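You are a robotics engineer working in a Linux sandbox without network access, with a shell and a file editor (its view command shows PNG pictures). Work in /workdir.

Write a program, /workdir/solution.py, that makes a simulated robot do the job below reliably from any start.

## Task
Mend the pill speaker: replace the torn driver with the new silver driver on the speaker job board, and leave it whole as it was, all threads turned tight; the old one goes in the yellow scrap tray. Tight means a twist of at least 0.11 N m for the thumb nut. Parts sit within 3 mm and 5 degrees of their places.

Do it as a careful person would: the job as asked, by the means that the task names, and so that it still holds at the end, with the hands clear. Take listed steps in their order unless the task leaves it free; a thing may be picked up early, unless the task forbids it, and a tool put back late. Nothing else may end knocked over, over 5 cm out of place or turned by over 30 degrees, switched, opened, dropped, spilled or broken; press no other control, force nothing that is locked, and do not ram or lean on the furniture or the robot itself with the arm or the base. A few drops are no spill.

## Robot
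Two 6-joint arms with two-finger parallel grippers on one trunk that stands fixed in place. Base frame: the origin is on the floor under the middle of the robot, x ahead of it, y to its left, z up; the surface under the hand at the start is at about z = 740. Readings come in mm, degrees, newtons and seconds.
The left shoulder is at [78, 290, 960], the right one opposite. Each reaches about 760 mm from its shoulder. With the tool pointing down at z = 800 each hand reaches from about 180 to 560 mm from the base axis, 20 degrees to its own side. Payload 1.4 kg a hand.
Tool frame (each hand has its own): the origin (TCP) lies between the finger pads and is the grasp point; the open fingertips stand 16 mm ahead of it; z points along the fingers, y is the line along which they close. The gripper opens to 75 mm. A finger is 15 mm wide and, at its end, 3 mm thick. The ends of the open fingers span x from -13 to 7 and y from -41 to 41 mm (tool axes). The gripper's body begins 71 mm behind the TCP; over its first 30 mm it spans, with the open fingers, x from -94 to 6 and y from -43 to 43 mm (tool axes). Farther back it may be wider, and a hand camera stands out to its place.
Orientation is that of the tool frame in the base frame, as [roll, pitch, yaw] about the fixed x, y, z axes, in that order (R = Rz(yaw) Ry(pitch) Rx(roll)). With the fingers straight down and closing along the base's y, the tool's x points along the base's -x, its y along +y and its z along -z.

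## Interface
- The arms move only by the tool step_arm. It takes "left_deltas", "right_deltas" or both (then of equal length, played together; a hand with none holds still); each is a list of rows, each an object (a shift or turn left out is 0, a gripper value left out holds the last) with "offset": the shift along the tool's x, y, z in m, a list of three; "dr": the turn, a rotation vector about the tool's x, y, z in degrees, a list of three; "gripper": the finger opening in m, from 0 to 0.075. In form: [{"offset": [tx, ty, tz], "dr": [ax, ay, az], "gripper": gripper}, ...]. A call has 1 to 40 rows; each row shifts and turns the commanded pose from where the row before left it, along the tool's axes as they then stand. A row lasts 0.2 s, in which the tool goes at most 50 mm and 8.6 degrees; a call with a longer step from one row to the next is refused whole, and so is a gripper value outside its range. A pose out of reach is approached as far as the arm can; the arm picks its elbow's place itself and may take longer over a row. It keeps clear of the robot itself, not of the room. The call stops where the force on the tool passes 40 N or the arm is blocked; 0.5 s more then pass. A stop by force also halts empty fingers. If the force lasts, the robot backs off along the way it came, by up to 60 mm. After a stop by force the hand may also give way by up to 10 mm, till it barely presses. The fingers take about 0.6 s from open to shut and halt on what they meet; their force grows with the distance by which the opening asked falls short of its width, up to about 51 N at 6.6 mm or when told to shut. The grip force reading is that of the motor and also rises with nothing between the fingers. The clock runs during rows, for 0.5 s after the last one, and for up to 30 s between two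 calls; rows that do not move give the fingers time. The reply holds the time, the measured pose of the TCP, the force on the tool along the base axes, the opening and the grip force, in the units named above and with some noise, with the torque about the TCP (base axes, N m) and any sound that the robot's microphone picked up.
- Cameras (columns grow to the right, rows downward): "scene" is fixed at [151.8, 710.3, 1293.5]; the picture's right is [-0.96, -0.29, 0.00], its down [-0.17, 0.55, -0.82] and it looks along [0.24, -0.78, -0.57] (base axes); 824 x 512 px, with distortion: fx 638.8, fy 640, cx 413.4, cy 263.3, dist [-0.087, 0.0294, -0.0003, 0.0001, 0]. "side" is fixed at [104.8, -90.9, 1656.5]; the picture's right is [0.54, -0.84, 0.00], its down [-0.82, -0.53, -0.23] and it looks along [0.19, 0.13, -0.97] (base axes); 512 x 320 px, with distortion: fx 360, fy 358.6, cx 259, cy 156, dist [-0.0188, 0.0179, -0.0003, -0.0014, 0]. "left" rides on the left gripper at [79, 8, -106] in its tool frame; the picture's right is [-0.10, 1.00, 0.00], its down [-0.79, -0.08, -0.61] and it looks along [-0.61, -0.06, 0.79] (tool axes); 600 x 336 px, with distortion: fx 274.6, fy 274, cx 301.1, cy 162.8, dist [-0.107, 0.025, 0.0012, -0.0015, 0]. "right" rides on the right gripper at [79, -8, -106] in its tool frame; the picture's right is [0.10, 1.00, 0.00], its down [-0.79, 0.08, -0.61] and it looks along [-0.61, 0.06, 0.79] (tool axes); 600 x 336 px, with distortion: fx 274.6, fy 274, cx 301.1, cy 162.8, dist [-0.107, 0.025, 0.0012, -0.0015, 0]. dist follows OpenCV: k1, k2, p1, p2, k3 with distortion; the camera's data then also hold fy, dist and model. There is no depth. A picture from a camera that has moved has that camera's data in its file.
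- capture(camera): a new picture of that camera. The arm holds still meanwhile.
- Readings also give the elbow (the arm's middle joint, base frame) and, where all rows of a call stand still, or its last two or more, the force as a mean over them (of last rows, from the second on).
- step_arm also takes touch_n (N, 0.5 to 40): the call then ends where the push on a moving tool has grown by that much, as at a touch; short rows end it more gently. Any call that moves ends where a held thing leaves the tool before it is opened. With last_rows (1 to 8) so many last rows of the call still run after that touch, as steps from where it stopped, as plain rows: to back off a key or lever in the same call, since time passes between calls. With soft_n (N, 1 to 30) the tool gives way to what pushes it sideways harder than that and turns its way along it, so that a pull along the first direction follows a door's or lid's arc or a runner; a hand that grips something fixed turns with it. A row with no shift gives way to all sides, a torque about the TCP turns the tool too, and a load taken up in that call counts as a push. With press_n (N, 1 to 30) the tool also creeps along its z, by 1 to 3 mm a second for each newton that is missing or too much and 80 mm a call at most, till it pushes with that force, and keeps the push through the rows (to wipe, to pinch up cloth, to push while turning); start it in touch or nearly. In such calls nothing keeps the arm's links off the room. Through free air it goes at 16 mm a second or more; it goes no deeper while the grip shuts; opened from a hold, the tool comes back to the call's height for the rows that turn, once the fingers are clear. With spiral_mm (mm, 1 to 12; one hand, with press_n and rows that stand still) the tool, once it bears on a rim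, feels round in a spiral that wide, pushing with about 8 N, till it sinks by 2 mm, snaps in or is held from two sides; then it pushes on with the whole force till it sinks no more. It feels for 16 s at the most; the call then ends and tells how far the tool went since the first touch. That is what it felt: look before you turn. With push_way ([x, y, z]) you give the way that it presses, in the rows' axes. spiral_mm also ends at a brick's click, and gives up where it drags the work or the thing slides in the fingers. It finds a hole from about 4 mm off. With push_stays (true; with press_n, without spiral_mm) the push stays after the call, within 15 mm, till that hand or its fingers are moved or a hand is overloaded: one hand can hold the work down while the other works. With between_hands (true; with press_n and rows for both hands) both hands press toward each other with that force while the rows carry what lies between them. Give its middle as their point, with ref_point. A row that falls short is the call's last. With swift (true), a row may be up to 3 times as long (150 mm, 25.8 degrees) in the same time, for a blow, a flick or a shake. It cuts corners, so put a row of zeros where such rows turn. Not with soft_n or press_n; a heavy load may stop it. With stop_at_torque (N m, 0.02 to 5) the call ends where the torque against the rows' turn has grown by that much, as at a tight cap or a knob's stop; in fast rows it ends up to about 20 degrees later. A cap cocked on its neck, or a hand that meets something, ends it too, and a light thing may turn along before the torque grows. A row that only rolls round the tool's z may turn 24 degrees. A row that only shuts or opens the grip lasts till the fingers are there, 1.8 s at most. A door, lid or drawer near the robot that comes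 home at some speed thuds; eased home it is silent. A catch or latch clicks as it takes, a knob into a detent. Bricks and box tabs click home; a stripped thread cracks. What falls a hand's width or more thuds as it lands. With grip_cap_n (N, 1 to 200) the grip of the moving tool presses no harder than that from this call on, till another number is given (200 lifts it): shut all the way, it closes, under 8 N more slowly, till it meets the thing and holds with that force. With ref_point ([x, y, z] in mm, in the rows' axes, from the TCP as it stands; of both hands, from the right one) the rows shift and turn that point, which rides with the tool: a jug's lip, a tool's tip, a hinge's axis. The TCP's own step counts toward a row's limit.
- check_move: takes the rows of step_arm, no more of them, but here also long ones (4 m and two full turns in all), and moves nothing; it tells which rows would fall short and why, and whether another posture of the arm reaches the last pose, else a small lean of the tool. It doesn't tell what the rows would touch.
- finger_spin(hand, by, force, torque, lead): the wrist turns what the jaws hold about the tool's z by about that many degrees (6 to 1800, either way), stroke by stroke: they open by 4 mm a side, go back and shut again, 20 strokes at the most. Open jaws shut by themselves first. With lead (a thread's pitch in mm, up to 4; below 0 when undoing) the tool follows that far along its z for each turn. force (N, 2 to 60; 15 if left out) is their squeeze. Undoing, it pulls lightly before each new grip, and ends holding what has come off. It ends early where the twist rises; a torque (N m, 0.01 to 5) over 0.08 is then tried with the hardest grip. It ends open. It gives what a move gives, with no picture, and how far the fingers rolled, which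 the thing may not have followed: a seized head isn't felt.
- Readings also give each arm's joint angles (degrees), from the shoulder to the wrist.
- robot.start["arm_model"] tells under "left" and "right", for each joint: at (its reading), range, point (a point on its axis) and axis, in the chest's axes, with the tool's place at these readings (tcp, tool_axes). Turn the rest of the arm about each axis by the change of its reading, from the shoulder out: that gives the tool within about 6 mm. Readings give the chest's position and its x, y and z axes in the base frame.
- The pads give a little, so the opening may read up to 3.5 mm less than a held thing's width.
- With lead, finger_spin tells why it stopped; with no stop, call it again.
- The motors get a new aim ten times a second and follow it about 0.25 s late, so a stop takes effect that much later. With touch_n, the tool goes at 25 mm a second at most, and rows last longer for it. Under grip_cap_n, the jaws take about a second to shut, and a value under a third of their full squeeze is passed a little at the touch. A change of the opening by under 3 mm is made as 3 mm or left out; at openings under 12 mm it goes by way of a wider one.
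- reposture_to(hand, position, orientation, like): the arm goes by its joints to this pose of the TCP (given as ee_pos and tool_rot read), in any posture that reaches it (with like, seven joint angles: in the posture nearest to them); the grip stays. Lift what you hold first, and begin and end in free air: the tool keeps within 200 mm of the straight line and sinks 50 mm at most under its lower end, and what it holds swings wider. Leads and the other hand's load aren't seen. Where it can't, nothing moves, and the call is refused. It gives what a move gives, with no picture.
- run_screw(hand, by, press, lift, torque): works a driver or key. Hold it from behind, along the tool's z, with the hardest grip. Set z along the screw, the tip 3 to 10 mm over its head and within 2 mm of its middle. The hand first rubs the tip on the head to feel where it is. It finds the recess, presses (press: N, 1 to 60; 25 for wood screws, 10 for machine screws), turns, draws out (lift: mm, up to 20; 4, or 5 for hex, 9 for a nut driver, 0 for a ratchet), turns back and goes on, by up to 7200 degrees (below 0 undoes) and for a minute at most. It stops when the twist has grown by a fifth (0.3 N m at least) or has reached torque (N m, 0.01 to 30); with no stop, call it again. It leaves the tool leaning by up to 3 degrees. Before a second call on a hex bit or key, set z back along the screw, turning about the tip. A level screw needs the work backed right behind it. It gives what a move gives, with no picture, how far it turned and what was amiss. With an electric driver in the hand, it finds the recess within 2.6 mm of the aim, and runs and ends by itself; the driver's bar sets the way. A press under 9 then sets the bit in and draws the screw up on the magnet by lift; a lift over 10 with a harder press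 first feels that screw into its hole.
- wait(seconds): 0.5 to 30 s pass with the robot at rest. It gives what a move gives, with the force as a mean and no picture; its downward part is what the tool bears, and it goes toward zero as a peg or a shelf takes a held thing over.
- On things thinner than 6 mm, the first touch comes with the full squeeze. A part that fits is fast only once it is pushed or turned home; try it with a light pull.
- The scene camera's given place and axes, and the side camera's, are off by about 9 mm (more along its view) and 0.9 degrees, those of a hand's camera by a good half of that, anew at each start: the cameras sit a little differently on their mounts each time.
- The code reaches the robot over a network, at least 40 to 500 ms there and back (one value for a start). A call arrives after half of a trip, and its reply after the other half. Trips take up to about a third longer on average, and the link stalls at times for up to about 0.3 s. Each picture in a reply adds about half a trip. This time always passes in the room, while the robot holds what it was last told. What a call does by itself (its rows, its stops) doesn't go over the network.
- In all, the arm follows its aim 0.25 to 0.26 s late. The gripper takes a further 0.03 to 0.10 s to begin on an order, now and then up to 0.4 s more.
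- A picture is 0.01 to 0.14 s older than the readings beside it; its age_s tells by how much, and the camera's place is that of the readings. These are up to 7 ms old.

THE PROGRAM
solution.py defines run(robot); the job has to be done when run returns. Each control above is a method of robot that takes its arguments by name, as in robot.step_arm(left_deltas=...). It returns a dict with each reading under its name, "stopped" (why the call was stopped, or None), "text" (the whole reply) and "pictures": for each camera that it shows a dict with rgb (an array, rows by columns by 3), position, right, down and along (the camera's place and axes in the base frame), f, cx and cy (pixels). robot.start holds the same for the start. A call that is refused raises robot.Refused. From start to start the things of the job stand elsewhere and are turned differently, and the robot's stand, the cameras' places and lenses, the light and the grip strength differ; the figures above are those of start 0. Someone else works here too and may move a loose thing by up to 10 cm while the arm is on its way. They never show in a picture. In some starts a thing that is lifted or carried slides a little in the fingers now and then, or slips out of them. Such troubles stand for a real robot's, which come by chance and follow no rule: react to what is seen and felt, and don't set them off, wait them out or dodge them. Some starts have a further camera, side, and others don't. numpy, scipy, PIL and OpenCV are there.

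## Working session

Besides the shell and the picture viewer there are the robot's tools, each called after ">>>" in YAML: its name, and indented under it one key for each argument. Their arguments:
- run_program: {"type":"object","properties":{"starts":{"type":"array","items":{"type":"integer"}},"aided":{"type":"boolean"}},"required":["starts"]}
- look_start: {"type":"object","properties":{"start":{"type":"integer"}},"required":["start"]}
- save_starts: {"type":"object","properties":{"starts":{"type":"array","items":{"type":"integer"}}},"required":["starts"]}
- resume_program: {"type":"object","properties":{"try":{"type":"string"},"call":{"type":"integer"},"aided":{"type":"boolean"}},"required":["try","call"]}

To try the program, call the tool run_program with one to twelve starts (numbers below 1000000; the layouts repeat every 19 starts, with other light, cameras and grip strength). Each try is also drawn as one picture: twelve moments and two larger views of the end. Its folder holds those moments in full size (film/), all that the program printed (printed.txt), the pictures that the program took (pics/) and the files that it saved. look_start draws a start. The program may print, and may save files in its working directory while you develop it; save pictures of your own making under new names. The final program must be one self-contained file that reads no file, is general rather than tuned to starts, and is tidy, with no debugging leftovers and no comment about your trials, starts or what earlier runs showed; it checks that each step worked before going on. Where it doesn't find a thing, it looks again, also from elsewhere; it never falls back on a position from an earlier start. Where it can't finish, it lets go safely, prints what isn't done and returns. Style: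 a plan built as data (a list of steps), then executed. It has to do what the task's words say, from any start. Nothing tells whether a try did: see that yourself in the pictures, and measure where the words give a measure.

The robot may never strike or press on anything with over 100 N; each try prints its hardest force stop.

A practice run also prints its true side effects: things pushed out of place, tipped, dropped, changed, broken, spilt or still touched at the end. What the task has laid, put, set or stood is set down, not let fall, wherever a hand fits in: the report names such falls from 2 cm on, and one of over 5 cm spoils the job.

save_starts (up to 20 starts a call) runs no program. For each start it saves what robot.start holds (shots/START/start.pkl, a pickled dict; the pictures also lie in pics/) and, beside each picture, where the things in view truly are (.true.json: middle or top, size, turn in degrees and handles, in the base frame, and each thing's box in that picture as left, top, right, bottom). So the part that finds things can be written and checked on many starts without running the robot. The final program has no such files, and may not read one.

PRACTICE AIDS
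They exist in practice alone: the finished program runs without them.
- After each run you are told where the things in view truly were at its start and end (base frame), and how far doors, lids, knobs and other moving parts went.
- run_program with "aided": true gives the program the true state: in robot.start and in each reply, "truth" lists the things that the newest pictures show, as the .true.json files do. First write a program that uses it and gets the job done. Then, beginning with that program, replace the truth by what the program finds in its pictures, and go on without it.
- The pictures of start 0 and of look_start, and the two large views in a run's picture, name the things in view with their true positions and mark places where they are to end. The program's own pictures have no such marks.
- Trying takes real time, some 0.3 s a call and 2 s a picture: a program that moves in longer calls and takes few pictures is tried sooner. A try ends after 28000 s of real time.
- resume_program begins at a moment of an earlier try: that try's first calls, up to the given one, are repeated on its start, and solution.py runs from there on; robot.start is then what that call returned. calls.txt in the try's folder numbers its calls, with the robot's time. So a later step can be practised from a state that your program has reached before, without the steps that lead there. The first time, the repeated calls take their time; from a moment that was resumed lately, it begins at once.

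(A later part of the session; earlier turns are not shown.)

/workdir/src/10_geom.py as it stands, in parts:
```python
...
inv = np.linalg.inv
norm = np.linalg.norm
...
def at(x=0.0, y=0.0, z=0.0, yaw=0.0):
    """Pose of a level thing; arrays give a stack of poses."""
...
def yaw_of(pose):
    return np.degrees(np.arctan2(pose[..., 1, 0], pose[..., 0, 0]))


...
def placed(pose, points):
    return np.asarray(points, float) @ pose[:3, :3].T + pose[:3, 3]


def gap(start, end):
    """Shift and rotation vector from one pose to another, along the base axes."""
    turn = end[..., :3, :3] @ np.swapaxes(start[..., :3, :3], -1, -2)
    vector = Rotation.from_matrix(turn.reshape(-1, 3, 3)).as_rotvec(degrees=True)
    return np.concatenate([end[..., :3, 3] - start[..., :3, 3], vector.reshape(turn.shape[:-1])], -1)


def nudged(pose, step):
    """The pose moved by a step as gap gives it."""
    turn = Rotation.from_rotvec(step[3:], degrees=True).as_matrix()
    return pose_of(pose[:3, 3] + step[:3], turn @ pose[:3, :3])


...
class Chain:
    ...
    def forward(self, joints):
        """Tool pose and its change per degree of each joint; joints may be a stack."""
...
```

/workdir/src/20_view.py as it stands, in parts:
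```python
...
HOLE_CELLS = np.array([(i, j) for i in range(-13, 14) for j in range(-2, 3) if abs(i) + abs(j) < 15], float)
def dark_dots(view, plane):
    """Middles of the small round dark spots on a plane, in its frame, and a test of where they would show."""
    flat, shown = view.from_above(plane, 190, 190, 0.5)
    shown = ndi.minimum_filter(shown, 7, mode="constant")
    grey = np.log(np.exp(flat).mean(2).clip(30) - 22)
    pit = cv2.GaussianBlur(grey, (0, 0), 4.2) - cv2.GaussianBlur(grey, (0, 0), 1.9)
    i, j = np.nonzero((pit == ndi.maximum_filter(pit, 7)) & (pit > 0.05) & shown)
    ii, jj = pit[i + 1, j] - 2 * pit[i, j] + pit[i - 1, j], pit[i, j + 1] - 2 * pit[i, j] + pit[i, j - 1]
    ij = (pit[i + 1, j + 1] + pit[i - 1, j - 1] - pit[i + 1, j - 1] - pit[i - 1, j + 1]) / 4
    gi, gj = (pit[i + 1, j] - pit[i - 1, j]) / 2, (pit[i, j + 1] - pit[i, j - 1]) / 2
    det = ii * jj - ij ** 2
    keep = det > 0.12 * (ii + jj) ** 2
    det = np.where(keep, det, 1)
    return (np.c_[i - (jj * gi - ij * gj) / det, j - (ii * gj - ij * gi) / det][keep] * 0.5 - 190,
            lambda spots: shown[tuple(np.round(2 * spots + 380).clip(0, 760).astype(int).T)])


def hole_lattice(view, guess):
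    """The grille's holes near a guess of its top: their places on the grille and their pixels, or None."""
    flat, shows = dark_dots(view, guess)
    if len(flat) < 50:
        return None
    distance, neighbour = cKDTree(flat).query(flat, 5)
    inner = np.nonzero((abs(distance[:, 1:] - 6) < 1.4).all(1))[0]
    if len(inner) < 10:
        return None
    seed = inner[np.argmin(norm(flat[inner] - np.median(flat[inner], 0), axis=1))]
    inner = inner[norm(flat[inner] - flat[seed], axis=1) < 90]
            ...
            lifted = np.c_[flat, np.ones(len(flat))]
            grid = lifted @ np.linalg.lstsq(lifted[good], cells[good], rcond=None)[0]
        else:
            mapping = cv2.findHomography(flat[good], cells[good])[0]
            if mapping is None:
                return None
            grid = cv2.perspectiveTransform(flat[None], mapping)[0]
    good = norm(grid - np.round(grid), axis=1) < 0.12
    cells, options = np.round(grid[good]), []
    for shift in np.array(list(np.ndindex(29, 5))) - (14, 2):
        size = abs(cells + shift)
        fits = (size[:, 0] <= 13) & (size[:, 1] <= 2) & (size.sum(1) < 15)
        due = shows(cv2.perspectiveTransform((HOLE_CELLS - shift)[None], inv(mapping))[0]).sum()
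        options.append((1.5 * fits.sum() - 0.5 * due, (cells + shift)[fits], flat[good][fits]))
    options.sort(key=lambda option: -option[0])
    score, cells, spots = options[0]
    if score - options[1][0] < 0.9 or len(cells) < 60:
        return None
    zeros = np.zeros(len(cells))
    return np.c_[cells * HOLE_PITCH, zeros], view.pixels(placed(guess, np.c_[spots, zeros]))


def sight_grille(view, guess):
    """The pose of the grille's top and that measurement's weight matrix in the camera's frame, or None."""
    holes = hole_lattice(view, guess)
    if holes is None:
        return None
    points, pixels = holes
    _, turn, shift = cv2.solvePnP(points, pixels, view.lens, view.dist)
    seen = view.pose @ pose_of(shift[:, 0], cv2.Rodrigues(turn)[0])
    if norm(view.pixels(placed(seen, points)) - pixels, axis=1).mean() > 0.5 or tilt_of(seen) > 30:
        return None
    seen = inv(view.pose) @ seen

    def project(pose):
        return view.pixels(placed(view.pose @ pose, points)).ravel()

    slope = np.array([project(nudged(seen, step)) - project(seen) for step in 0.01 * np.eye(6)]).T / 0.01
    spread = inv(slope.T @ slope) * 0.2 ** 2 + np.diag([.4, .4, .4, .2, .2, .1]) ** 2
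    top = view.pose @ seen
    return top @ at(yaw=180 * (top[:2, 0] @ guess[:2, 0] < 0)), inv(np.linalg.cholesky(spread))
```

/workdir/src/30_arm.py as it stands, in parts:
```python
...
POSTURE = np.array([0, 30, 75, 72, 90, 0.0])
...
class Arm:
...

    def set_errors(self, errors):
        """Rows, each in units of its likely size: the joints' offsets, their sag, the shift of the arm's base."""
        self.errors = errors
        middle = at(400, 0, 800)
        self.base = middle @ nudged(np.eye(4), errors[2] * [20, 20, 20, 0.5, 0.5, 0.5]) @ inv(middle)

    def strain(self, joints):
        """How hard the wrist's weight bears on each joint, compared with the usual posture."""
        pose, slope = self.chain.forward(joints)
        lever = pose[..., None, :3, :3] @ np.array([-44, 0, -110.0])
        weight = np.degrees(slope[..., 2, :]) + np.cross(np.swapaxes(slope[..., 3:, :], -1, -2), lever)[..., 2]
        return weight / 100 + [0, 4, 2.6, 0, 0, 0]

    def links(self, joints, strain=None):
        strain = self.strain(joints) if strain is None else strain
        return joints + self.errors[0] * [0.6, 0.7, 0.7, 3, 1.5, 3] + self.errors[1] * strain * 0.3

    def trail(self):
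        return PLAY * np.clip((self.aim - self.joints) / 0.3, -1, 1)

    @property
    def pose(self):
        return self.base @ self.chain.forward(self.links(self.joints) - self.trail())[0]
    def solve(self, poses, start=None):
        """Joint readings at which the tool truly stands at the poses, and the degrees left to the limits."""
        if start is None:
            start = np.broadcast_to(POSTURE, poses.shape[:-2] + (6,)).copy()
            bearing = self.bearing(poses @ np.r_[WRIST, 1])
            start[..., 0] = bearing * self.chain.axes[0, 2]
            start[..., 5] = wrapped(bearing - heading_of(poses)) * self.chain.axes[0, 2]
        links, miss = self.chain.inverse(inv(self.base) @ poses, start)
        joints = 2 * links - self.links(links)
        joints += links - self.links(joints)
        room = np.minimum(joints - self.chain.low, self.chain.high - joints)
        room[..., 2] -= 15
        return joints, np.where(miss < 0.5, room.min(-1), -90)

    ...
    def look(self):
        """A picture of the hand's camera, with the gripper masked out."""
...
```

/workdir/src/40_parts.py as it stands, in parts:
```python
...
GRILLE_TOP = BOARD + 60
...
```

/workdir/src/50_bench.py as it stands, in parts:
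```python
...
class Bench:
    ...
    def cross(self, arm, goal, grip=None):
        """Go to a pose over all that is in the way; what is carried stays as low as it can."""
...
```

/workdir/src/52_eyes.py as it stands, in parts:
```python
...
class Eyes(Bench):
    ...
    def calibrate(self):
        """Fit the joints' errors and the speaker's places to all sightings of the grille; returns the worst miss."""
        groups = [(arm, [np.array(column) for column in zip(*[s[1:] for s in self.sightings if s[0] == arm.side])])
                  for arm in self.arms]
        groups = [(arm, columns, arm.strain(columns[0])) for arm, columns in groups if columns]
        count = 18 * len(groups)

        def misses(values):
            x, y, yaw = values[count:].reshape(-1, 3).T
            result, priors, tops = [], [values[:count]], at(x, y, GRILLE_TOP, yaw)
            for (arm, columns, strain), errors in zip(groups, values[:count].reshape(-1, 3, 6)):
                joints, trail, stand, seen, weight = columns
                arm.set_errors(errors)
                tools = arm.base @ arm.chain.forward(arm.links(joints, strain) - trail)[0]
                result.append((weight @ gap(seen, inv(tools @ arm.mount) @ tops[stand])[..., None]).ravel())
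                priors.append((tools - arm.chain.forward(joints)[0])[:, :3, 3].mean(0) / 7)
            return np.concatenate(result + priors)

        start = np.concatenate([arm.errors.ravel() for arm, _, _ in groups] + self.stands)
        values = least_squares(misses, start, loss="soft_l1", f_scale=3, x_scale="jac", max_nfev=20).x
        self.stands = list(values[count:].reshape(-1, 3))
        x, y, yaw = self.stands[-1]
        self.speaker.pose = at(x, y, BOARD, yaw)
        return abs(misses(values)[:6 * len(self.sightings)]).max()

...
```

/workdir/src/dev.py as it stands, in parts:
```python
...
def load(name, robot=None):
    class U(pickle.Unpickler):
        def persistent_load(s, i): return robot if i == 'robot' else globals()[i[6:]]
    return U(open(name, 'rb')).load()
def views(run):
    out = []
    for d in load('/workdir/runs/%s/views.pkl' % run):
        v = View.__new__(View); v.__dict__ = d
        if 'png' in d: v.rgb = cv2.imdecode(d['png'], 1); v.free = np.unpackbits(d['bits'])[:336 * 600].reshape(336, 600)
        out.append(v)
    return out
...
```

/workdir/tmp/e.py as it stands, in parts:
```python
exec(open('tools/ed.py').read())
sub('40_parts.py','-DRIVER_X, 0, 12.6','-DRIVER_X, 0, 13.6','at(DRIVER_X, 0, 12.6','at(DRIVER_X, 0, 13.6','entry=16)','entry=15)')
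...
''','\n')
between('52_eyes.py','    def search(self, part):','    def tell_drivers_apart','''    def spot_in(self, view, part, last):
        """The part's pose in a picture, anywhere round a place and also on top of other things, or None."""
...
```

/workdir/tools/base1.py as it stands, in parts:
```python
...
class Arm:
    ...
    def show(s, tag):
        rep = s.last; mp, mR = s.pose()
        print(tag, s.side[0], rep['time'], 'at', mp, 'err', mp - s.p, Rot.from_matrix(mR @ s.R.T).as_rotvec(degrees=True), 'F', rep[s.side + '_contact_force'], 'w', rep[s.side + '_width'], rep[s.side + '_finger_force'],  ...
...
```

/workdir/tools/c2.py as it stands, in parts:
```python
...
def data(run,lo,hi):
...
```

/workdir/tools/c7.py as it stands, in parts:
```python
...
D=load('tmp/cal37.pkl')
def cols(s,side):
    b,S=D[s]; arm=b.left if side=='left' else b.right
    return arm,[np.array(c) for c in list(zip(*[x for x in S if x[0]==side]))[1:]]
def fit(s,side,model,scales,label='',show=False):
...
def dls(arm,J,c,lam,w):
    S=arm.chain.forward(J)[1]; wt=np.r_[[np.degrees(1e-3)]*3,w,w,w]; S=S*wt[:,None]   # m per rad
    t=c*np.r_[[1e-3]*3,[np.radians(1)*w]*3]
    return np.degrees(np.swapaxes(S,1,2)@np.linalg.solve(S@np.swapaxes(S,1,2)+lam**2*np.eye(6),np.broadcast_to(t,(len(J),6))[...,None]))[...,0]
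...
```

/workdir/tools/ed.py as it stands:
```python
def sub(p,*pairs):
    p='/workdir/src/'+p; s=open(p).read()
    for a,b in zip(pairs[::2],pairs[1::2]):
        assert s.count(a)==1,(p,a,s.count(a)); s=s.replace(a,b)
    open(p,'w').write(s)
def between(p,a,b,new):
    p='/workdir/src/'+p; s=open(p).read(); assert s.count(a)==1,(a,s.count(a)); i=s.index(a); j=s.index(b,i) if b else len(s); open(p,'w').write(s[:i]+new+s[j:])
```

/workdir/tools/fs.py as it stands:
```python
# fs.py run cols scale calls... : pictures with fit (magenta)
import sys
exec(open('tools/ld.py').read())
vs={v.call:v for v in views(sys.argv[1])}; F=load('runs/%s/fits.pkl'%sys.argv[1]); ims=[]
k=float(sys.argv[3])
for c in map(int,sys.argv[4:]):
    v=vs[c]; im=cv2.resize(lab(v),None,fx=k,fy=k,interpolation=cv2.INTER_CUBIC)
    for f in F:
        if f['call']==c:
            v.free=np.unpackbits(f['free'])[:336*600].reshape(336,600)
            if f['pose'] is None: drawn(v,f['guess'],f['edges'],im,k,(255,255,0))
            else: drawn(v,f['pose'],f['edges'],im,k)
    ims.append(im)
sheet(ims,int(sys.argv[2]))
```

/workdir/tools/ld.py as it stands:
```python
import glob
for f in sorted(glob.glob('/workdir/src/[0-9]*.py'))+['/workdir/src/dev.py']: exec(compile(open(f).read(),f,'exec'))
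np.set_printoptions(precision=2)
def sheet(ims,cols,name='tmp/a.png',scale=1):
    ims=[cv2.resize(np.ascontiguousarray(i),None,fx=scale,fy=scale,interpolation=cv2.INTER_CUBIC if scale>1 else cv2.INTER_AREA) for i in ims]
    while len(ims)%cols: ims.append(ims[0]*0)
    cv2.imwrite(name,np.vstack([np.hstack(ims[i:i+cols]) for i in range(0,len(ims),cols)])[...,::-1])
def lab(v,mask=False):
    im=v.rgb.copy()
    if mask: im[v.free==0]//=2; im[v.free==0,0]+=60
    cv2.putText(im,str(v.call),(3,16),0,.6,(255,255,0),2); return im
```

```bash
cd /workdir && cat > tools/c9.py <<'E'
__name__='x'
exec(open('tools/c7.py').read())
O=dict(norm=2,at=0,lam=1e-4,lim=11.46)
def mC(arm,J,T,d):
    L=J+d['off']-T*(1+d.get('play',0))+(d['sag']*arm.strain(J) if 'sag' in d else 0)
    dq=dls(arm,L if O['at'] else J,np.r_[d['c'],0,0,0][:6],O['lam']*np.exp(d['lam'][0] if 'lam' in d else 0),0.3); n=norm(dq,axis=1) if O['norm']==2 else abs(dq).max(1)
    s=np.minimum(1,O['lim']*np.exp(d['lim'][0] if 'lim' in d else 0)/(n+1e-9))
    return arm.chain.forward(L+dq*s[:,None])[0]
b,S=D[21]
bad=[k for k,x in enumerate(S) if x[0]=='left' and norm(gap(b.left.chain.forward(x[1])[0]@b.left.mount@x[4],x[3])[:3])>22]
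D[21]=(b,[x for k,x in enumerate(S) if k not in bad]); print(bad)
if len(sys.argv)==1:
  base=dict(off=off,c=c[:3],top=top); one=np.ones(1); sag=np.full(6,.3); mount=np.array([1,1,1,.3,.3,.3])
  fit(1,'left',mC,dict(base,lim=one),'J')
  O['at']=1; fit(1,'left',mC,dict(base,lim=one),'L')
  for O['at'] in (0,1):
    fit(1,'left',mC,dict(base,lim=one,sag=sag),'sag')
    fit(1,'left',mC,dict(base,lim=one,sag=sag,mount=mount),'sag mount')
    O['lam']=.01; fit(1,'left',mC,dict(base,lim=one,sag=sag,mount=mount,lam=one),'sag mount lam'); O['lam']=1e-4
  O['at']=0
  for s in D:
    for side in ('left','right'):
        fit(s,side,mB,dict(off=off,c=c,top=top),'B')
        fit(s,side,mC,dict(base,sag=sag),'C')
        fit(s,side,mC,dict(base,sag=sag,mount=mount),'Cm')
E
python tools/c9.py | cut -c1-300
```

```text
[0, 1, 13]
1 l J worst 4.9 rms 1.34 med 0.66 off [ 0.52  0.2   0.75  4.29  0.03 -1.37] c [23.61  2.06  0.05] top [ 1.49 -0.46 -0.19] lim [0.08]
1 l L worst 4.9 rms 1.35 med 0.73 off [ 0.48  0.32  0.48  4.43 -0.09 -1.35] c [22.85  1.55 -0.54] top [ 1.53 -0.47 -0.15] lim [0.05]
1 l sag worst 4.8 rms 1.31 med 0.69 off [ 0.54 -0.03  1.02  4.23  0.03 -1.39] c [24.21  1.91  0.14] top [ 1.33 -0.42 -0.21] lim [0.11] sag [ 0.   -0.09 -0.25  0.21 -0.19 -0.  ]
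1 l sag mount worst 4.7 rms 1.25 med 0.69 off [ 0.53 -0.03  1.05  4.21 -0.02 -1.16] c [24.31  1.91  0.34] top [ 1.26 -0.43 -0.06] lim [0.11] sag [ 0.   -0.08 -0.25  0.2  -0.26 -0.  ] mount [ 0.24 -0.27  0.15 -0.17 -0.07  0.07]
1 l sag mount lam worst 4.7 rms 1.25 med 0.70 off [ 0.53 -0.04  1.06  4.21 -0.02 -1.16] c [24.42  1.91  0.33] top [ 1.3  -0.44 -0.07] lim [0.11] sag [ 0.   -0.08 -0.25  0.2  -0.26 -0.  ] mount [ 0.24 -0.27  0.12 -0.17 -0.07  0.07] lam [-1.32]
1 l sag worst 4.9 rms 1.30 med 0.72 off [ 0.51  0.01  0.88  4.31 -0.1  -1.38] c [23.93  1.34 -0.25] top [ 1.34 -0.43 -0.2 ] lim [0.1] sag [ 0.   -0.09 -0.23  0.19 -0.38  0.  ]
1 l sag mount worst 4.7 rms 1.24 med 0.74 off [ 0.5  -0.01  0.97  4.26 -0.14 -1.14] c [24.13  1.26 -0.03] top [ 1.27 -0.43 -0.04] lim [0.1] sag [-0.   -0.08 -0.23  0.18 -0.46 -0.  ] mount [ 0.2  -0.28  0.09 -0.17 -0.07  0.07]
1 l sag mount lam worst 4.7 rms 1.24 med 0.74 off [ 0.51 -0.02  0.98  4.26 -0.14 -1.14] c [24.23  1.26 -0.04] top [ 1.3  -0.44 -0.05] lim [0.1] sag [-0.   -0.08 -0.23  0.18 -0.47 -0.  ] mount [ 0.2  -0.28  0.06 -0.17 -0.07  0.07] lam [-1.27]
1 l B worst 27.2 rms 4.56 med 1.39 off [-0.06  1.73 -4.39  8.81  0.06 -1.32] c [ 14.37  -0.93 -11.82  -0.47  -0.8   -0.43] top [-0.01  0.    0.01]
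1 l C worst 4.7 rms 1.35 med 0.74 off [ 0.53  0.26  0.45  4.51  0.04 -1.37] c [22.66  2.49 -0.46] top [ 0.94 -0.33 -0.19] sag [-0.   -0.06 -0.23  0.14 -0.08  0.  ]
1 l Cm worst 4.6 rms 1.29 med 0.74 off [ 0.52  0.25  0.46  4.51 -0.01 -1.14] c [22.66  2.46 -0.21] top [ 0.86 -0.32 -0.03] sag [ 0.   -0.05 -0.24  0.14 -0.17 -0.  ] mount [ 0.28 -0.26  0.32 -0.17 -0.06  0.06]
1 r B worst 3.7 rms 1.03 med 0.51 off [ 0.11  1.59 -0.11  0.56  1.38 -1.57] c [ 2.79  3.9   8.16  0.13 -0.93  0.36] top [-0.   -0.   -0.02]
1 r C worst 3.7 rms 1.06 med 0.54 off [ 0.3   0.53  0.05  0.42  1.62 -1.99] c [1.79 3.24 1.35] top [-0.11 -0.1   0.03] sag [-0.   -0.05  0.1  -0.46  0.36  0.  ]
1 r Cm worst 2.9 rms 0.91 med 0.60 off [ 0.15  0.47  0.05  0.57  1.53 -1.63] c [1.43 4.08 0.51] top [ 0.12  0.14 -0.33] sag [-0.   -0.06  0.08 -0.5  -0.21  0.  ] mount [-0.69  0.84  0.03  0.23 -0.17 -0.17]
20 l B worst 28.5 rms 4.45 med 1.25 off [-0.05  2.02 -4.58  8.78  0.09 -1.28] c [ 13.96  -0.4  -10.62  -0.52  -0.9   -0.49] top [-0.01  0.    0.02]
20 l C worst 4.9 rms 1.33 med 0.81 off [ 0.48  0.47  0.41  4.39  0.05 -1.33] c [22.23  2.53  0.17] top [ 1.11 -0.39 -0.07] sag [ 0.    0.03 -0.1   0.24  0.21  0.  ]
20 l Cm worst 4.3 rms 1.26 med 0.74 off [ 0.45  0.36  0.32  4.51  0.02 -1.28] c [22.05  2.54  0.13] top [ 1.16 -0.41 -0.07] sag [ 0.   -0.01 -0.17  0.16 -0.1  -0.  ] mount [-0.4  -0.33  0.91 -0.09  0.07  0.07]
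20 r B worst 4.0 rms 0.97 med 0.48 off [ 0.11  1.2  -0.15  0.57  1.42 -1.59] c [ 1.61  3.36  4.77 -0.08 -0.6   0.33] top [-0.   -0.   -0.02]
20 r C worst 4.5 rms 1.02 med 0.54 off [ 0.46  0.73 -0.11  0.44  1.62 -2.  ] c [2.28 1.61 1.77] top [-0.05 -0.08  0.22] sag [ 0.    0.   -0.04 -0.26  0.12  0.  ]
20 r Cm worst 3.2 rms 0.93 med 0.56 off [ 0.09  0.63 -0.08  0.56  1.56 -1.72] c [0.7  4.33 0.91] top [ 0.1   0.11 -0.26] sag [-0.   -0.01 -0.05 -0.26 -0.16  0.  ] mount [-0.26  0.79 -0.16  0.14 -0.1  -0.17]
23 l B worst 8.7 rms 1.54 med 0.49 off [ 0.05  0.77 -0.01 -2.77 -0.66 -0.61] c [-8.09  3.91  3.68  0.13 -0.41 -0.02] top [ 0.   -0.    0.01]
23 l C worst 4.1 rms 1.15 med 0.56 off [-0.32  0.32  0.12 -2.7  -0.46 -0.8 ] c [-10.41  -0.03   1.95] top [-0.15  0.04  0.32] sag [ 0.   -0.08  0.    0.01 -0.07 -0.  ]
23 l Cm worst 4.1 rms 1.10 med 0.53 off [-0.3   0.36  0.05 -2.68 -0.47 -0.79] c [-10.51   0.52   2.98] top [-0.17  0.06  0.26] sag [-0.   -0.06 -0.   -0.05 -0.22 -0.  ] mount [ 0.58 -0.2   1.05 -0.   -0.05  0.05]
23 r B worst 4.6 rms 0.99 med 0.53 off [-0.04  1.2  -0.04 -1.98 -0.54 -2.08] c [-4.8  -0.23  5.87 -0.17 -0.95 -0.4 ] top [0.   0.   0.03]
23 r C worst 5.6 rms 1.31 med 0.78 off [-0.45  0.13  0.37 -1.96 -0.19 -2.62] c [-8.38  3.41  0.46] top [-0.2  -0.18  0.34] sag [-0.   -0.08  0.18 -0.13  0.12  0.  ]
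23 r Cm worst 6.0 rms 1.18 med 0.64 off [-0.46  0.1   0.41 -1.98 -0.21 -2.67] c [-8.31  2.89  1.34] top [-0.33 -0.29  0.49] sag [-0.   -0.09  0.15 -0.15 -0.03  0.  ] mount [ 0.33  0.36  0.84 -0.05 -0.03 -0.1 ]
21 l B worst 4.0 rms 1.11 med 0.65 off [-0.05  0.91  0.39 -0.04  0.37 -1.89] c [ 3.46 -2.4   5.42  0.02 -0.71  0.16] top [-0.    0.   -0.01]
21 l C worst 3.2 rms 1.20 med 0.72 off [-0.53 -0.09  0.59  0.17  0.58 -2.12] c [ 1.11 -6.56  0.05] top [ 0.11 -0.1   0.13] sag [ 0.   -0.17  0.01 -0.21 -0.19 -0.  ]
21 l Cm worst 3.7 rms 1.12 med 0.68 off [-0.47  0.01  0.58  0.15  0.55 -2.03] c [ 1.55 -6.06  0.21] top [ 0.11 -0.1   0.1 ] sag [ 0.   -0.13  0.05 -0.12 -0.06 -0.  ] mount [ 0.73 -0.18 -0.36 -0.07 -0.17  0.06]
21 r B worst 3.5 rms 0.94 med 0.46 off [-0.09  0.27  0.03  1.23 -0.53  4.36] c [ 5.8  -5.35 -1.63 -0.18 -0.25  0.25] top [-0.    0.   -0.02]
21 r C worst 2.8 rms 0.97 med 0.59 off [-0.12 -0.08  0.1   1.37 -0.37  4.14] c [ 5.16 -4.01 -3.59] top [-0.17 -0.14 -0.17] sag [-0.   -0.08  0.08 -0.25 -0.25 -0.  ]
21 r Cm worst 3.3 rms 0.92 med 0.54 off [-0.16 -0.04  0.1   1.37 -0.38  4.12] c [ 5.04 -3.82 -3.05] top [-0.19 -0.16 -0.17] sag [ 0.   -0.07  0.1  -0.26 -0.26 -0.  ] mount [ 0.51  0.21  0.31 -0.01 -0.06 -0.01]
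```

```bash
cd /workdir && cat > tools/c10.py <<'E'
import sys
sys.argv=['a','b']
exec(open('tools/c9.py').read())
O['lim']=12
def mD(arm,J,T,d):
    return at(400,0,800)@nudged(np.eye(4),d['base'])@inv(at(400,0,800))@mC(arm,J,T,d)
R=[]
for s in (1,23,21):
    for side in ('left','right'):
        d=fit(s,side,mD,dict(off=off,c=c[:3],sag=np.full(6,.3),base=np.array([.01,.01,.01,.5,.5,.5]),top=top),'D')
        R.append((cols(s,side)[0],d))
for name,f in [('j1=%d %s'%(j,q),lambda a,j=j,q=q:np.array([a.sign*j,*q,90,a.sign*j])) for j in (-10,0,10,25) for q in ((30,75,72),(15,100,60),(45,60,75))]:
    out=[]
    for a,d in R:
        q=f(a)*1.; e=gap(a.chain.forward(q)[0],mD(a,q[None],0,d)[0]); out.append(e[:3])
    out=np.array(out); print(name,'rms',np.sqrt((out**2).mean(0)))
E
python tools/c10.py | cut -c1-300
```

```text
[0, 1, 13]
1 l D worst 4.9 rms 1.30 med 0.73 off [ 0.55  0.37  0.41  4.63 -0.03 -1.33] c [23.12  2.45 -0.02] sag [-0.   -0.06 -0.25  0.12 -0.23  0.  ] base [-0.    0.   -0.    0.   -0.28  0.18] top [ 0.08 -0.02 -0.01]
1 r D worst 3.4 rms 0.93 med 0.45 off [ 0.34  0.58  0.09  0.41  1.39 -1.58] c [3.18 1.71 1.89] sag [ 0.   -0.05  0.06 -0.41  0.29  0.  ] base [ 0.    0.    0.   -0.31 -0.37  0.11] top [-0.22 -0.2  -0.02]
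23 l D worst 3.6 rms 0.97 med 0.37 off [-0.64  0.56  0.04 -2.48 -0.64 -0.51] c [-11.25   0.01   3.11] sag [-0.   -0.12  0.05 -0.1  -0.37 -0.  ] base [ 0.   -0.   -0.    0.07 -0.63 -1.15] top [-0.76  0.46 -0.33]
23 r D worst 4.4 rms 0.92 med 0.45 off [-0.77  0.41  0.24 -1.95 -0.55 -2.09] c [-8.95  3.44  1.81] sag [ 0.   -0.09  0.05 -0.18  0.03  0.  ] base [ 0.    0.   -0.   -0.42 -0.67  0.42] top [-0.77 -0.54  0.15]
21 l D worst 3.1 rms 0.99 med 0.67 off [-0.12  0.97  0.53  0.07  0.38 -1.91] c [ 5.2  -4.02  7.02] sag [-0.   -0.13 -0.01 -0.23 -0.65  0.  ] base [-0.    0.   -0.   -0.17 -1.04  0.13] top [ 0.06 -0.04  0.  ]
21 r D worst 2.7 rms 0.85 med 0.47 off [-0.77  0.38  0.24  1.31 -0.54  4.37] c [3.37 1.03 0.73] sag [-0.   -0.1   0.04 -0.21 -0.56 -0.  ] base [-0.   -0.    0.    0.18 -0.64  0.45] top [ 0.03  0.13 -0.53]
j1=-10 (30, 75, 72) rms [2.07 2.28 1.32]
j1=-10 (15, 100, 60) rms [2.16 2.41 1.23]
j1=-10 (45, 60, 75) rms [2.72 2.39 1.48]
j1=0 (30, 75, 72) rms [1.83 0.85 1.27]
j1=0 (15, 100, 60) rms [1.92 1.19 1.26]
j1=0 (45, 60, 75) rms [2.79 0.85 1.36]
j1=10 (30, 75, 72) rms [1.54 1.84 1.42]
j1=10 (15, 100, 60) rms [1.6  2.05 1.44]
j1=10 (45, 60, 75) rms [2.51 1.72 1.46]
j1=25 (30, 75, 72) rms [1.36 4.41 1.9 ]
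j1=25 (15, 100, 60) rms [1.28 4.54 1.89]
j1=25 (45, 60, 75) rms [1.61 4.41 1.93]
```

```bash
cd /workdir && python - <<'E'
exec(open('tools/ed.py').read())
between('30_arm.py','    def set_errors(self, errors):','    def trail(self):','''    def set_errors(self, errors):
        """Rows, each in units of its likely size: the joints' offsets, their sag, the tool's shift and the base's tilt."""
        self.errors = errors
        middle = at(400, 0, 800)
        self.base = middle @ nudged(np.eye(4), errors[2] * [0, 0, 0, 0.7, 0.7, 0.7]) @ inv(middle)

    def leverage(self, joints):
        """Per joint: how much more the wrist's weight bears on it than usual, and its turn per mm of the tool."""
        pose, slope = self.chain.forward(joints)
        back = np.swapaxes(slope, -1, -2)
        lever = pose[..., None, :3, :3] @ np.array([-44, 0, -110.0])
        weight = np.degrees(back[..., 2]) + np.cross(back[..., 3:], lever)[..., 2]
        return weight / 100 + [0, 4, 2.6, 0, 0, 0], np.linalg.solve(back @ slope + 1e-4 * np.eye(6), back[..., :3])

    def links(self, joints, leverage=None):
        """The links' true angles at some readings. The shift fades as the arm stretches."""
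        strain, turns = self.leverage(joints) if leverage is None else leverage
        shift = turns @ (self.errors[2, :3] * 20)
        shift /= np.maximum(1, norm(shift, axis=-1, keepdims=True) / 12)
        return joints + self.errors[0] * [0.6, 0.7, 0.7, 3, 1.5, 3] + self.errors[1] * strain * 0.3 + shift

''')
sub('30_arm.py','''        joints = 2 * links - self.links(links)
        joints += links - self.links(joints)
''','''        joints = links
        for _ in range(2 if len(poses) > 200 else 5):
            joints = joints + links - self.links(joints)
''')
sub('52_eyes.py','(arm, columns, arm.strain(columns[0]))','(arm, columns, arm.leverage(columns[0]))',
'for (arm, columns, strain), errors','for (arm, columns, leverage), errors','arm.links(joints, strain)','arm.links(joints, leverage)',
'''                priors.append((tools - arm.chain.forward(joints)[0])[:, :3, 3].mean(0) / 7)
''','''                usual = arm.chain.forward(np.array([POSTURE, arm.links(POSTURE)]))[0][:, :, 3]
                priors.append((arm.base @ usual[1] - usual[0])[:3] / 2.5)
''')
E
grep -n "solve(" src/*.py | grep -v linalg | cut -c1-150
cat > tools/c11.py <<'E'
import sys,time
sys.argv=['a']
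__name__='x'
exec(open('tools/c2.py').read())
D=load('tmp/cal37.pkl')
b,S=data('034_start1',32,44); b.sightings=[]; b.stands=[]
for a in b.arms: a.set_errors(np.zeros((3,6)))
def check(S):
    arm=b.left; J,T,G,seen,W=[np.array(c) for c in list(zip(*[x for x in S if x[0]=='left']))[1:]]
    tools=arm.base@arm.chain.forward(arm.links(J)-T)[0]; e=gap(G@inv(seen)@inv(arm.mount),tools)
    print('   mean',e.mean(0),'sd',e.std(0))
for side,J,T,G,seen,W in S:
    top=b.left.chain.forward(J)[0]@b.left.mount@seen
    if not b.stands: b.stands.append(np.r_[top[:2,3],yaw_of(top)])
    b.sightings.append((side,J,T,0,seen,W)); t=time.time(); print('%.1f'%b.calibrate(),b.stands[0],'%.2fs'%(time.time()-t),b.left.errors[0],b.left.errors[2]); check(D[1][1])
P=b.left.base@b.left.chain.forward(b.left.links(np.array([x[1] for x in D[1][1] if x[0]=='left'])))[0]
print(abs(b.left.solve(P)[0]-np.array([x[1] for x in D[1][1] if x[0]=='left'])).max(1))
E
python tools/c11.py
cat > tools/h3.py <<'E'
exec(open('tools/ld.py').read())
ims=[]
for s in (1,20,21,23):
  n=m=0
  for v in views('037_start%d'%s):
    t=[x for x in v.truth if 'grille' in x['name']]
    if v.call<20 or not t: continue
    g=at(*t[0]['centre'][:2],GRILLE_TOP,t[0]['yaw']); f=sight_grille(v,g); n+=1
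    if f is None: m+=1; continue
    if s==21 and v.arm=='left' and norm(gap(g,f[0])[:3])>22:
        p,px=hole_lattice(v,g); im=cv2.resize(lab(v),None,fx=1.5,fy=1.5,interpolation=cv2.INTER_CUBIC)
        for q in px: cv2.circle(im,tuple(((q+.5)*1.5).astype(int).tolist()),1,(255,0,255),-1)
        ims.append(im); print(s,v.call,len(p),p[:,0].min()/5.755,p[:,0].max()/5.755,gap(g,f[0]))
  print(s,n,'none',m)
sheet(ims,2)
E
python tools/h3.py
```

```text
src/30_arm.py:82:    def solve(self, poses, start=None):
src/30_arm.py:121:        joints, room = self.solve(np.array(poses))
src/30_arm.py:204:        target, above = self.solve(np.array([goal, raised(goal, 12)]))[0]
src/30_arm.py:222:        joints = self.solve(np.array([start] + self.line(start, raised(start, -drop), speed)))[0]
src/30_arm.py:230:        self.move(goals[(self.solve(goals)[1] > 0).argmax()], speed=8, free=False)
src/50_bench.py:76:                        lambda poses: arm.solve(poses)[1], lambda poses: arm.solve(raised(poses, hover))[1] + 6):
src/60_skills.py:127:                aside = max((hover @ at(-10, side * 62, -10) for side in (1, -1)), key=lambda pose: arm.solve(pose)[1])
src/60_skills.py:251:        if arm.solve(poses)[1].min() < -12:
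0.4 [533.54  87.45 -61.92] 0.19s [ 0.    0.88  0.64  1.03  0.29 -0.1 ] [ 0.48 -0.06  0.2   0.23  1.41 -0.62]
   mean [ 1.61 -2.18  1.46 -0.01 -0.03  0.89] sd [4.42 1.84 2.16 0.49 0.48 0.16]
0.4 [530.08  89.31 -63.24] 0.12s [ 0.16  0.61  0.21  1.45 -0.05 -0.58] [ 0.91  0.02 -0.    0.3   0.24 -0.18]
   mean [ 2.02 -0.14  1.01  0.14 -0.   -0.26] sd [1.77 1.2  1.2  0.27 0.21 0.12]
0.6 [529.46  89.45 -63.43] 0.15s [ 0.66  0.63 -0.03  1.56  0.02 -0.51] [ 0.93  0.13 -0.03  0.14  0.01 -0.34]
   mean [ 1.05  0.09  1.06  0.14 -0.03 -0.47] sd [1.92 0.83 1.16 0.26 0.19 0.12]
1.2 [526.31  89.54 -63.35] 0.15s [ 1.15  0.42  0.55  1.61  0.13 -0.47] [ 1.21  0.21 -0.08 -0.28 -0.41  0.04]
   mean [ 0.54  1.15 -0.18  0.09 -0.02 -0.36] sd [0.81 0.75 0.75 0.26 0.25 0.11]
1.4 [526.58  89.92 -63.08] 0.10s [ 0.98  0.43  0.68  1.55  0.14 -0.45] [ 1.23  0.16 -0.04 -0.27 -0.35  0.19]
   mean [ 0.85  1.27 -0.08  0.09 -0.02 -0.1 ] sd [0.84 0.64 0.72 0.26 0.28 0.11]
1.7 [526.13  89.72 -63.22] 0.12s [ 1.44  0.09  0.85  1.56  0.44 -0.45] [ 1.22  0.18 -0.02 -0.74  0.08  0.22]
   mean [ 0.59  1.23  0.19  0.12  0.04 -0.3 ] sd [0.84 0.81 1.02 0.27 0.29 0.12]
2.2 [527.01  89.71 -63.17] 0.12s [ 1.29  0.2   0.6   1.56  0.31 -0.47] [ 1.2   0.18 -0.07 -0.5   0.13  0.29]
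   mean [ 1.15  1.12 -0.1   0.09  0.06 -0.23] sd [0.75 0.7  0.87 0.27 0.26 0.11]
[0.  0.  0.  0.  0.  0.  0.  0.  0.  0.  0.  0.  0.  0.  0.  0.  0.  0.  0.  0.  0.  0.  0.  0.  0.  0.4 0.  0. ]
1 72 none 9
20 72 none 10
21 21 103 -8.0 13.0 [ 4.91 26.42  3.06 -0.47  0.81  1.18]
21 29 95 -6.999999999999999 13.0 [ 6.82 31.78  2.65 -0.94  0.73  0.99]
21 59 93 -13.0 6.0 [ -9.9  -39.84   2.7   -1.61  -0.67   1.15]
21 72 none 8
23 72 none 3
```

View /workdir/tmp/a.png

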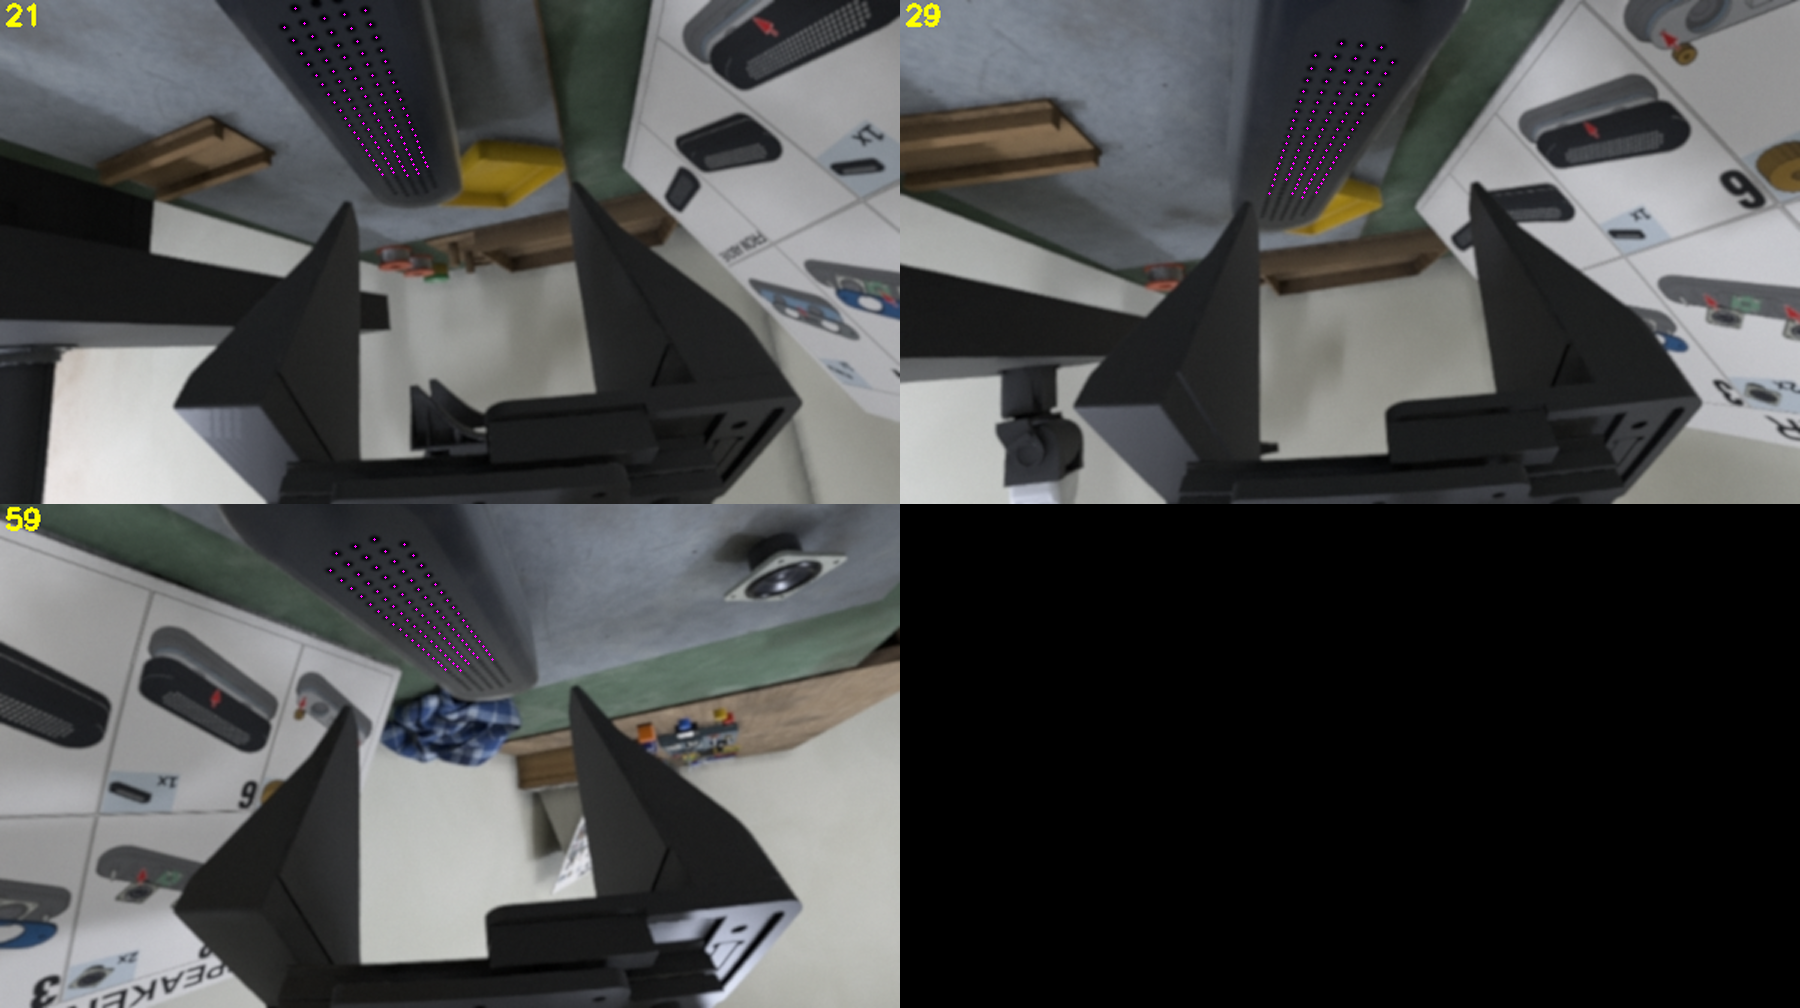

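```bash
cd /workdir && python - <<'E'
exec(open('tools/ed.py').read())
sub('20_view.py','''    """Middles of the small round dark spots on a plane, in its frame, and a test of where they would show."""''',
'''    """Middles of the small round dark spots on a plane, in its frame, and how surely one would show at a place."""''',
'''    return (np.c_[i - (jj * gi - ij * gj) / det, j - (ii * gj - ij * gi) / det][keep] * 0.5 - 190,
            lambda spots: shown[tuple(np.round(2 * spots + 380).clip(0, 760).astype(int).T)])
''','''    *foot, height = placed(inv(plane), view.pose[:3, 3])

    def shows(spots):
        pitch = 6 * view.lens[0, 0] * height / (norm(spots - foot, axis=1) ** 2 + height ** 2)      # in pixels
        return shown[tuple(np.round(2 * spots + 380).clip(0, 760).astype(int).T)] * np.clip(pitch / 2 - 1.8, 0, 1)

    return np.c_[i - (jj * gi - ij * gj) / det, j - (ii * gj - ij * gi) / det][keep] * 0.5 - 190, shows
''')
E
python tools/h3.py; cat tools/h2.py | head -30
```

```text
1 72 none 10
20 72 none 13
21 72 none 13
23 72 none 12
exec(open('tools/ld.py').read())
import time
old={}; exec(open('src/10_geom.py').read()+open('tmp/20_view_old.py').read(),old)
n=[0,0,0]; R=[]; D=[]
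for run in sorted(glob.glob('runs/03[0-3]_start*')):
    run=run[5:]
    try: vs=views(run); F={f['call']:f for f in load('runs/%s/fits.pkl'%run) if len(f['edges'])==1 and f['name'] in('grille','speaker')}
    except Exception as e: continue
    cal={int(l.split()[0][1:]):np.array(l.split('[')[1].split(']')[0].split(),float) for l in open('runs/%s/log.txt'%run) if ' cal ' in l}
    for v in vs:
        if v.call in F: f=F[v.call]; top=f['guess']@at(z=38 if f['name']=='grille' else 60)
        elif v.call in cal: c=cal[v.call]; top=at(c[0],c[1],809,c[2])
        else: continue
        t=time.time(); a=sight_grille(v,top); t=time.time()-t; b=old['sight_grille'](v,top); n[0]+=1; n[1]+=a is not None; n[2]+=b is not None
        if a is None or b is None: print(run,v.call,a is not None,b is not None, '' if a is None else gap(top,a[0]))
        else:
            D.append(gap(a[0],b[0]))
            if abs(D[-1]).max()>1.5: print(run,v.call,D[-1])
            r=[]
            for hl in (hole_lattice,old['hole_lattice']):
                p,x=hl(v,top); _,tu,sh=cv2.solvePnP(p,x,v.lens,v.dist); r+=[norm(cv2.projectPoints(p,tu,sh,v.lens,v.dist)[0][:,0]-x,axis=1).mean(),len(p)]
            R.append(r)
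print(n,t,np.mean(R,0),np.mean(D,0),np.std(D,0))Traceback (most recent call last):
  File "/workdir/tools/h3.py", line 15, in <module>
    sheet(ims,2)
    ~~~~~^^^^^^^
  File "<string>", line 7, in sheet
    return _nx.concatenate(arrs, 0, dtype=dtype, casting=casting)
           ~~~~~~~~~~~~~~~^^^^^^^^^^^^^^^^^^^^^^^^^^^^^^^^^^^^^^^
ValueError: need at least one array to concatenate
```

```bash
cd /workdir && sed -i 's/03\[0-3\]_start/03[0-4]_start/; s/^        if a is None or b is None: print/        if a is None: print/; s/^        else:$/        elif b is not None:/' tools/h2.py && python tools/h2.py | head -30
```

```text
034_start1 30 False True 
034_start1 59 False True 
034_start1 88 False True 
034_start2 151 False False 
034_start4 52 False True 
034_start4 65 False True 
034_start4 140 False False 
034_start4 693 False True 
034_start4 706 False True 
[270, 261, 261] 0.09267187118530273 [  0.1  127.31   0.14 126.09] [-0.02  0.04  0.04  0.01 -0.02  0.01] [0.04 0.1  0.15 0.07 0.1  0.03]
```

```bash
cd /workdir && python - <<'E'
exec(open('tools/ed.py').read())
between('20_view.py','    *foot, height = placed','def hole_lattice','''    signs = shown * (np.clip(pit / 0.04, 0, 1) - 0.5)
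    return (np.c_[i - (jj * gi - ij * gj) / det, j - (ii * gj - ij * gi) / det][keep] * 0.5 - 190,
            lambda spots: signs[tuple(np.round(2 * spots + 380).clip(0, 760).astype(int).T)].sum())


''')
sub('20_view.py','and how surely one would show at a place."""','and a measure of how dotted some places look."""',
'flat, shows = dark_dots','flat, dotted = dark_dots')
between('20_view.py','    cells, options = np.round(grid[good]), []','    zeros = np.zeros(len(cells))','''    shifts = np.array(list(np.ndindex(29, 5))) - (14, 2)
    scores = np.array([dotted(cv2.perspectiveTransform((HOLE_CELLS - shift)[None], inv(mapping))[0]) for shift in shifts])
    cells = np.round(grid) + shifts[scores.argmax()]
    good &= (abs(cells) <= [13, 2]).all(1) & (abs(cells).sum(1) < 15)
    cells, spots = cells[good], flat[good]
    if np.diff(np.sort(scores))[-1] < 0.9 or len(cells) < 60:
        return None
''')
E
python tools/h2.py | head -30; python tools/h3.py 2>&1 | head
```

```text
034_start2 151 False False 
034_start2 770 False True 
034_start4 140 False False 
[270, 267, 261] 0.08470630645751953 [  0.1  126.97   0.14 125.74] [-0.02  0.05  0.04  0.01 -0.02  0.01] [0.04 0.11 0.16 0.07 0.1  0.04]
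1 72 none 7
20 72 none 9
21 72 none 6
23 72 none 2
Traceback (most recent call last):
  File "/workdir/tools/h3.py", line 15, in <module>
    sheet(ims,2)
    ~~~~~^^^^^^^
  File "<string>", line 7, in sheet
```

```bash
cd /workdir && cat > tools/c12.py <<'E'
import sys,time
sys.argv=['a']
__name__='x'
exec(open('tools/c2.py').read())
for s in (1,20,21,23):
    b,S=data('037_start%d'%s,20,999)
    b.sightings=[(side,J,T,0,seen,W) for side,J,T,G,seen,W in S]; G=S[0][3]; b.stands=[np.r_[G[:2,3],yaw_of(G)]]
    print(s,len(S),'%.1f'%b.calibrate(),b.stands[0],G[:2,3])
E
python tools/c12.py; python tools/fs.py 034_start2 2 1.2 151 770 768 772 2>&1 | tail -1; grep -n "c7[67][0-9] \|c15[0-9] " runs/034_start2/log.txt | cut -c1-150 | head -20
```

```text
1 65 4.9 [525.48  87.98 -63.2 ] [526.  89.]
20 63 5.3 [522.93  84.03 -63.32] [526.  89.]
21 66 2.9 [ 447.57   82.31 -104.35] [447.  82.]
23 70 8.0 [509.29  32.58 -95.65] [508.  34.]
53:      c151 l grille (held) NONE
54:      c157 l grille  [ 306.4 -119.2  749.5] 43.9 d [ 2.3  2.5  0.5 -0.1  0.3  0. ] ag 0.00
58:  reallot c157 t379
60:  unscrew c157 t379 first nut
61:      c159 l speaker  [398.5 152.  749.3] 103.6 d [-1.7  0.   0.3  0.1 -0.1  0.1] ag 0.57
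336:  press_home c768 t1802
337:      c770 l speaker  [402.9 152.4 748.4] 105.8 d [-0.8  0.5 -0.6  0.1  0.1  0. ] ag 0.00
341:  pick c770 t1806 speaker left ease 20
342:      c772 l speaker  [403.3 151.9 748.6] 105.8 d [ 0.4 -0.5 -0.4  0.1 -0.1 -0. ] ag 0.00
343:  put c779 t1826 left [446.2  80.8 749. ] 76
```

```bash
cd /workdir && python tools/fs.py 034_start2 2 1.2 151 770; python - <<'E'
exec(open('tools/ld.py').read())
import inspect
v=[v for v in views('034_start2') if v.call==770][0]
src=open('src/20_view.py').read(); i=src.index('def hole_lattice'); j=src.index('def sight_grille')
exec(src[i:j].replace('return None','return print("exit",inspect.currentframe().f_lineno,{k:(np.sort(x)[-4:] if k=="scores" else len(x)) for k,x in locals().items() if k in ("scores","cells","flat","inner")})'))
hole_lattice(v,at(402.9,152.4,809,105.8))
E
```

```text
exit 38 {'flat': 203, 'inner': 55, 'cells': 104, 'scores': array([51. , 51.5, 51.5, 52. ], dtype=float32)}
```

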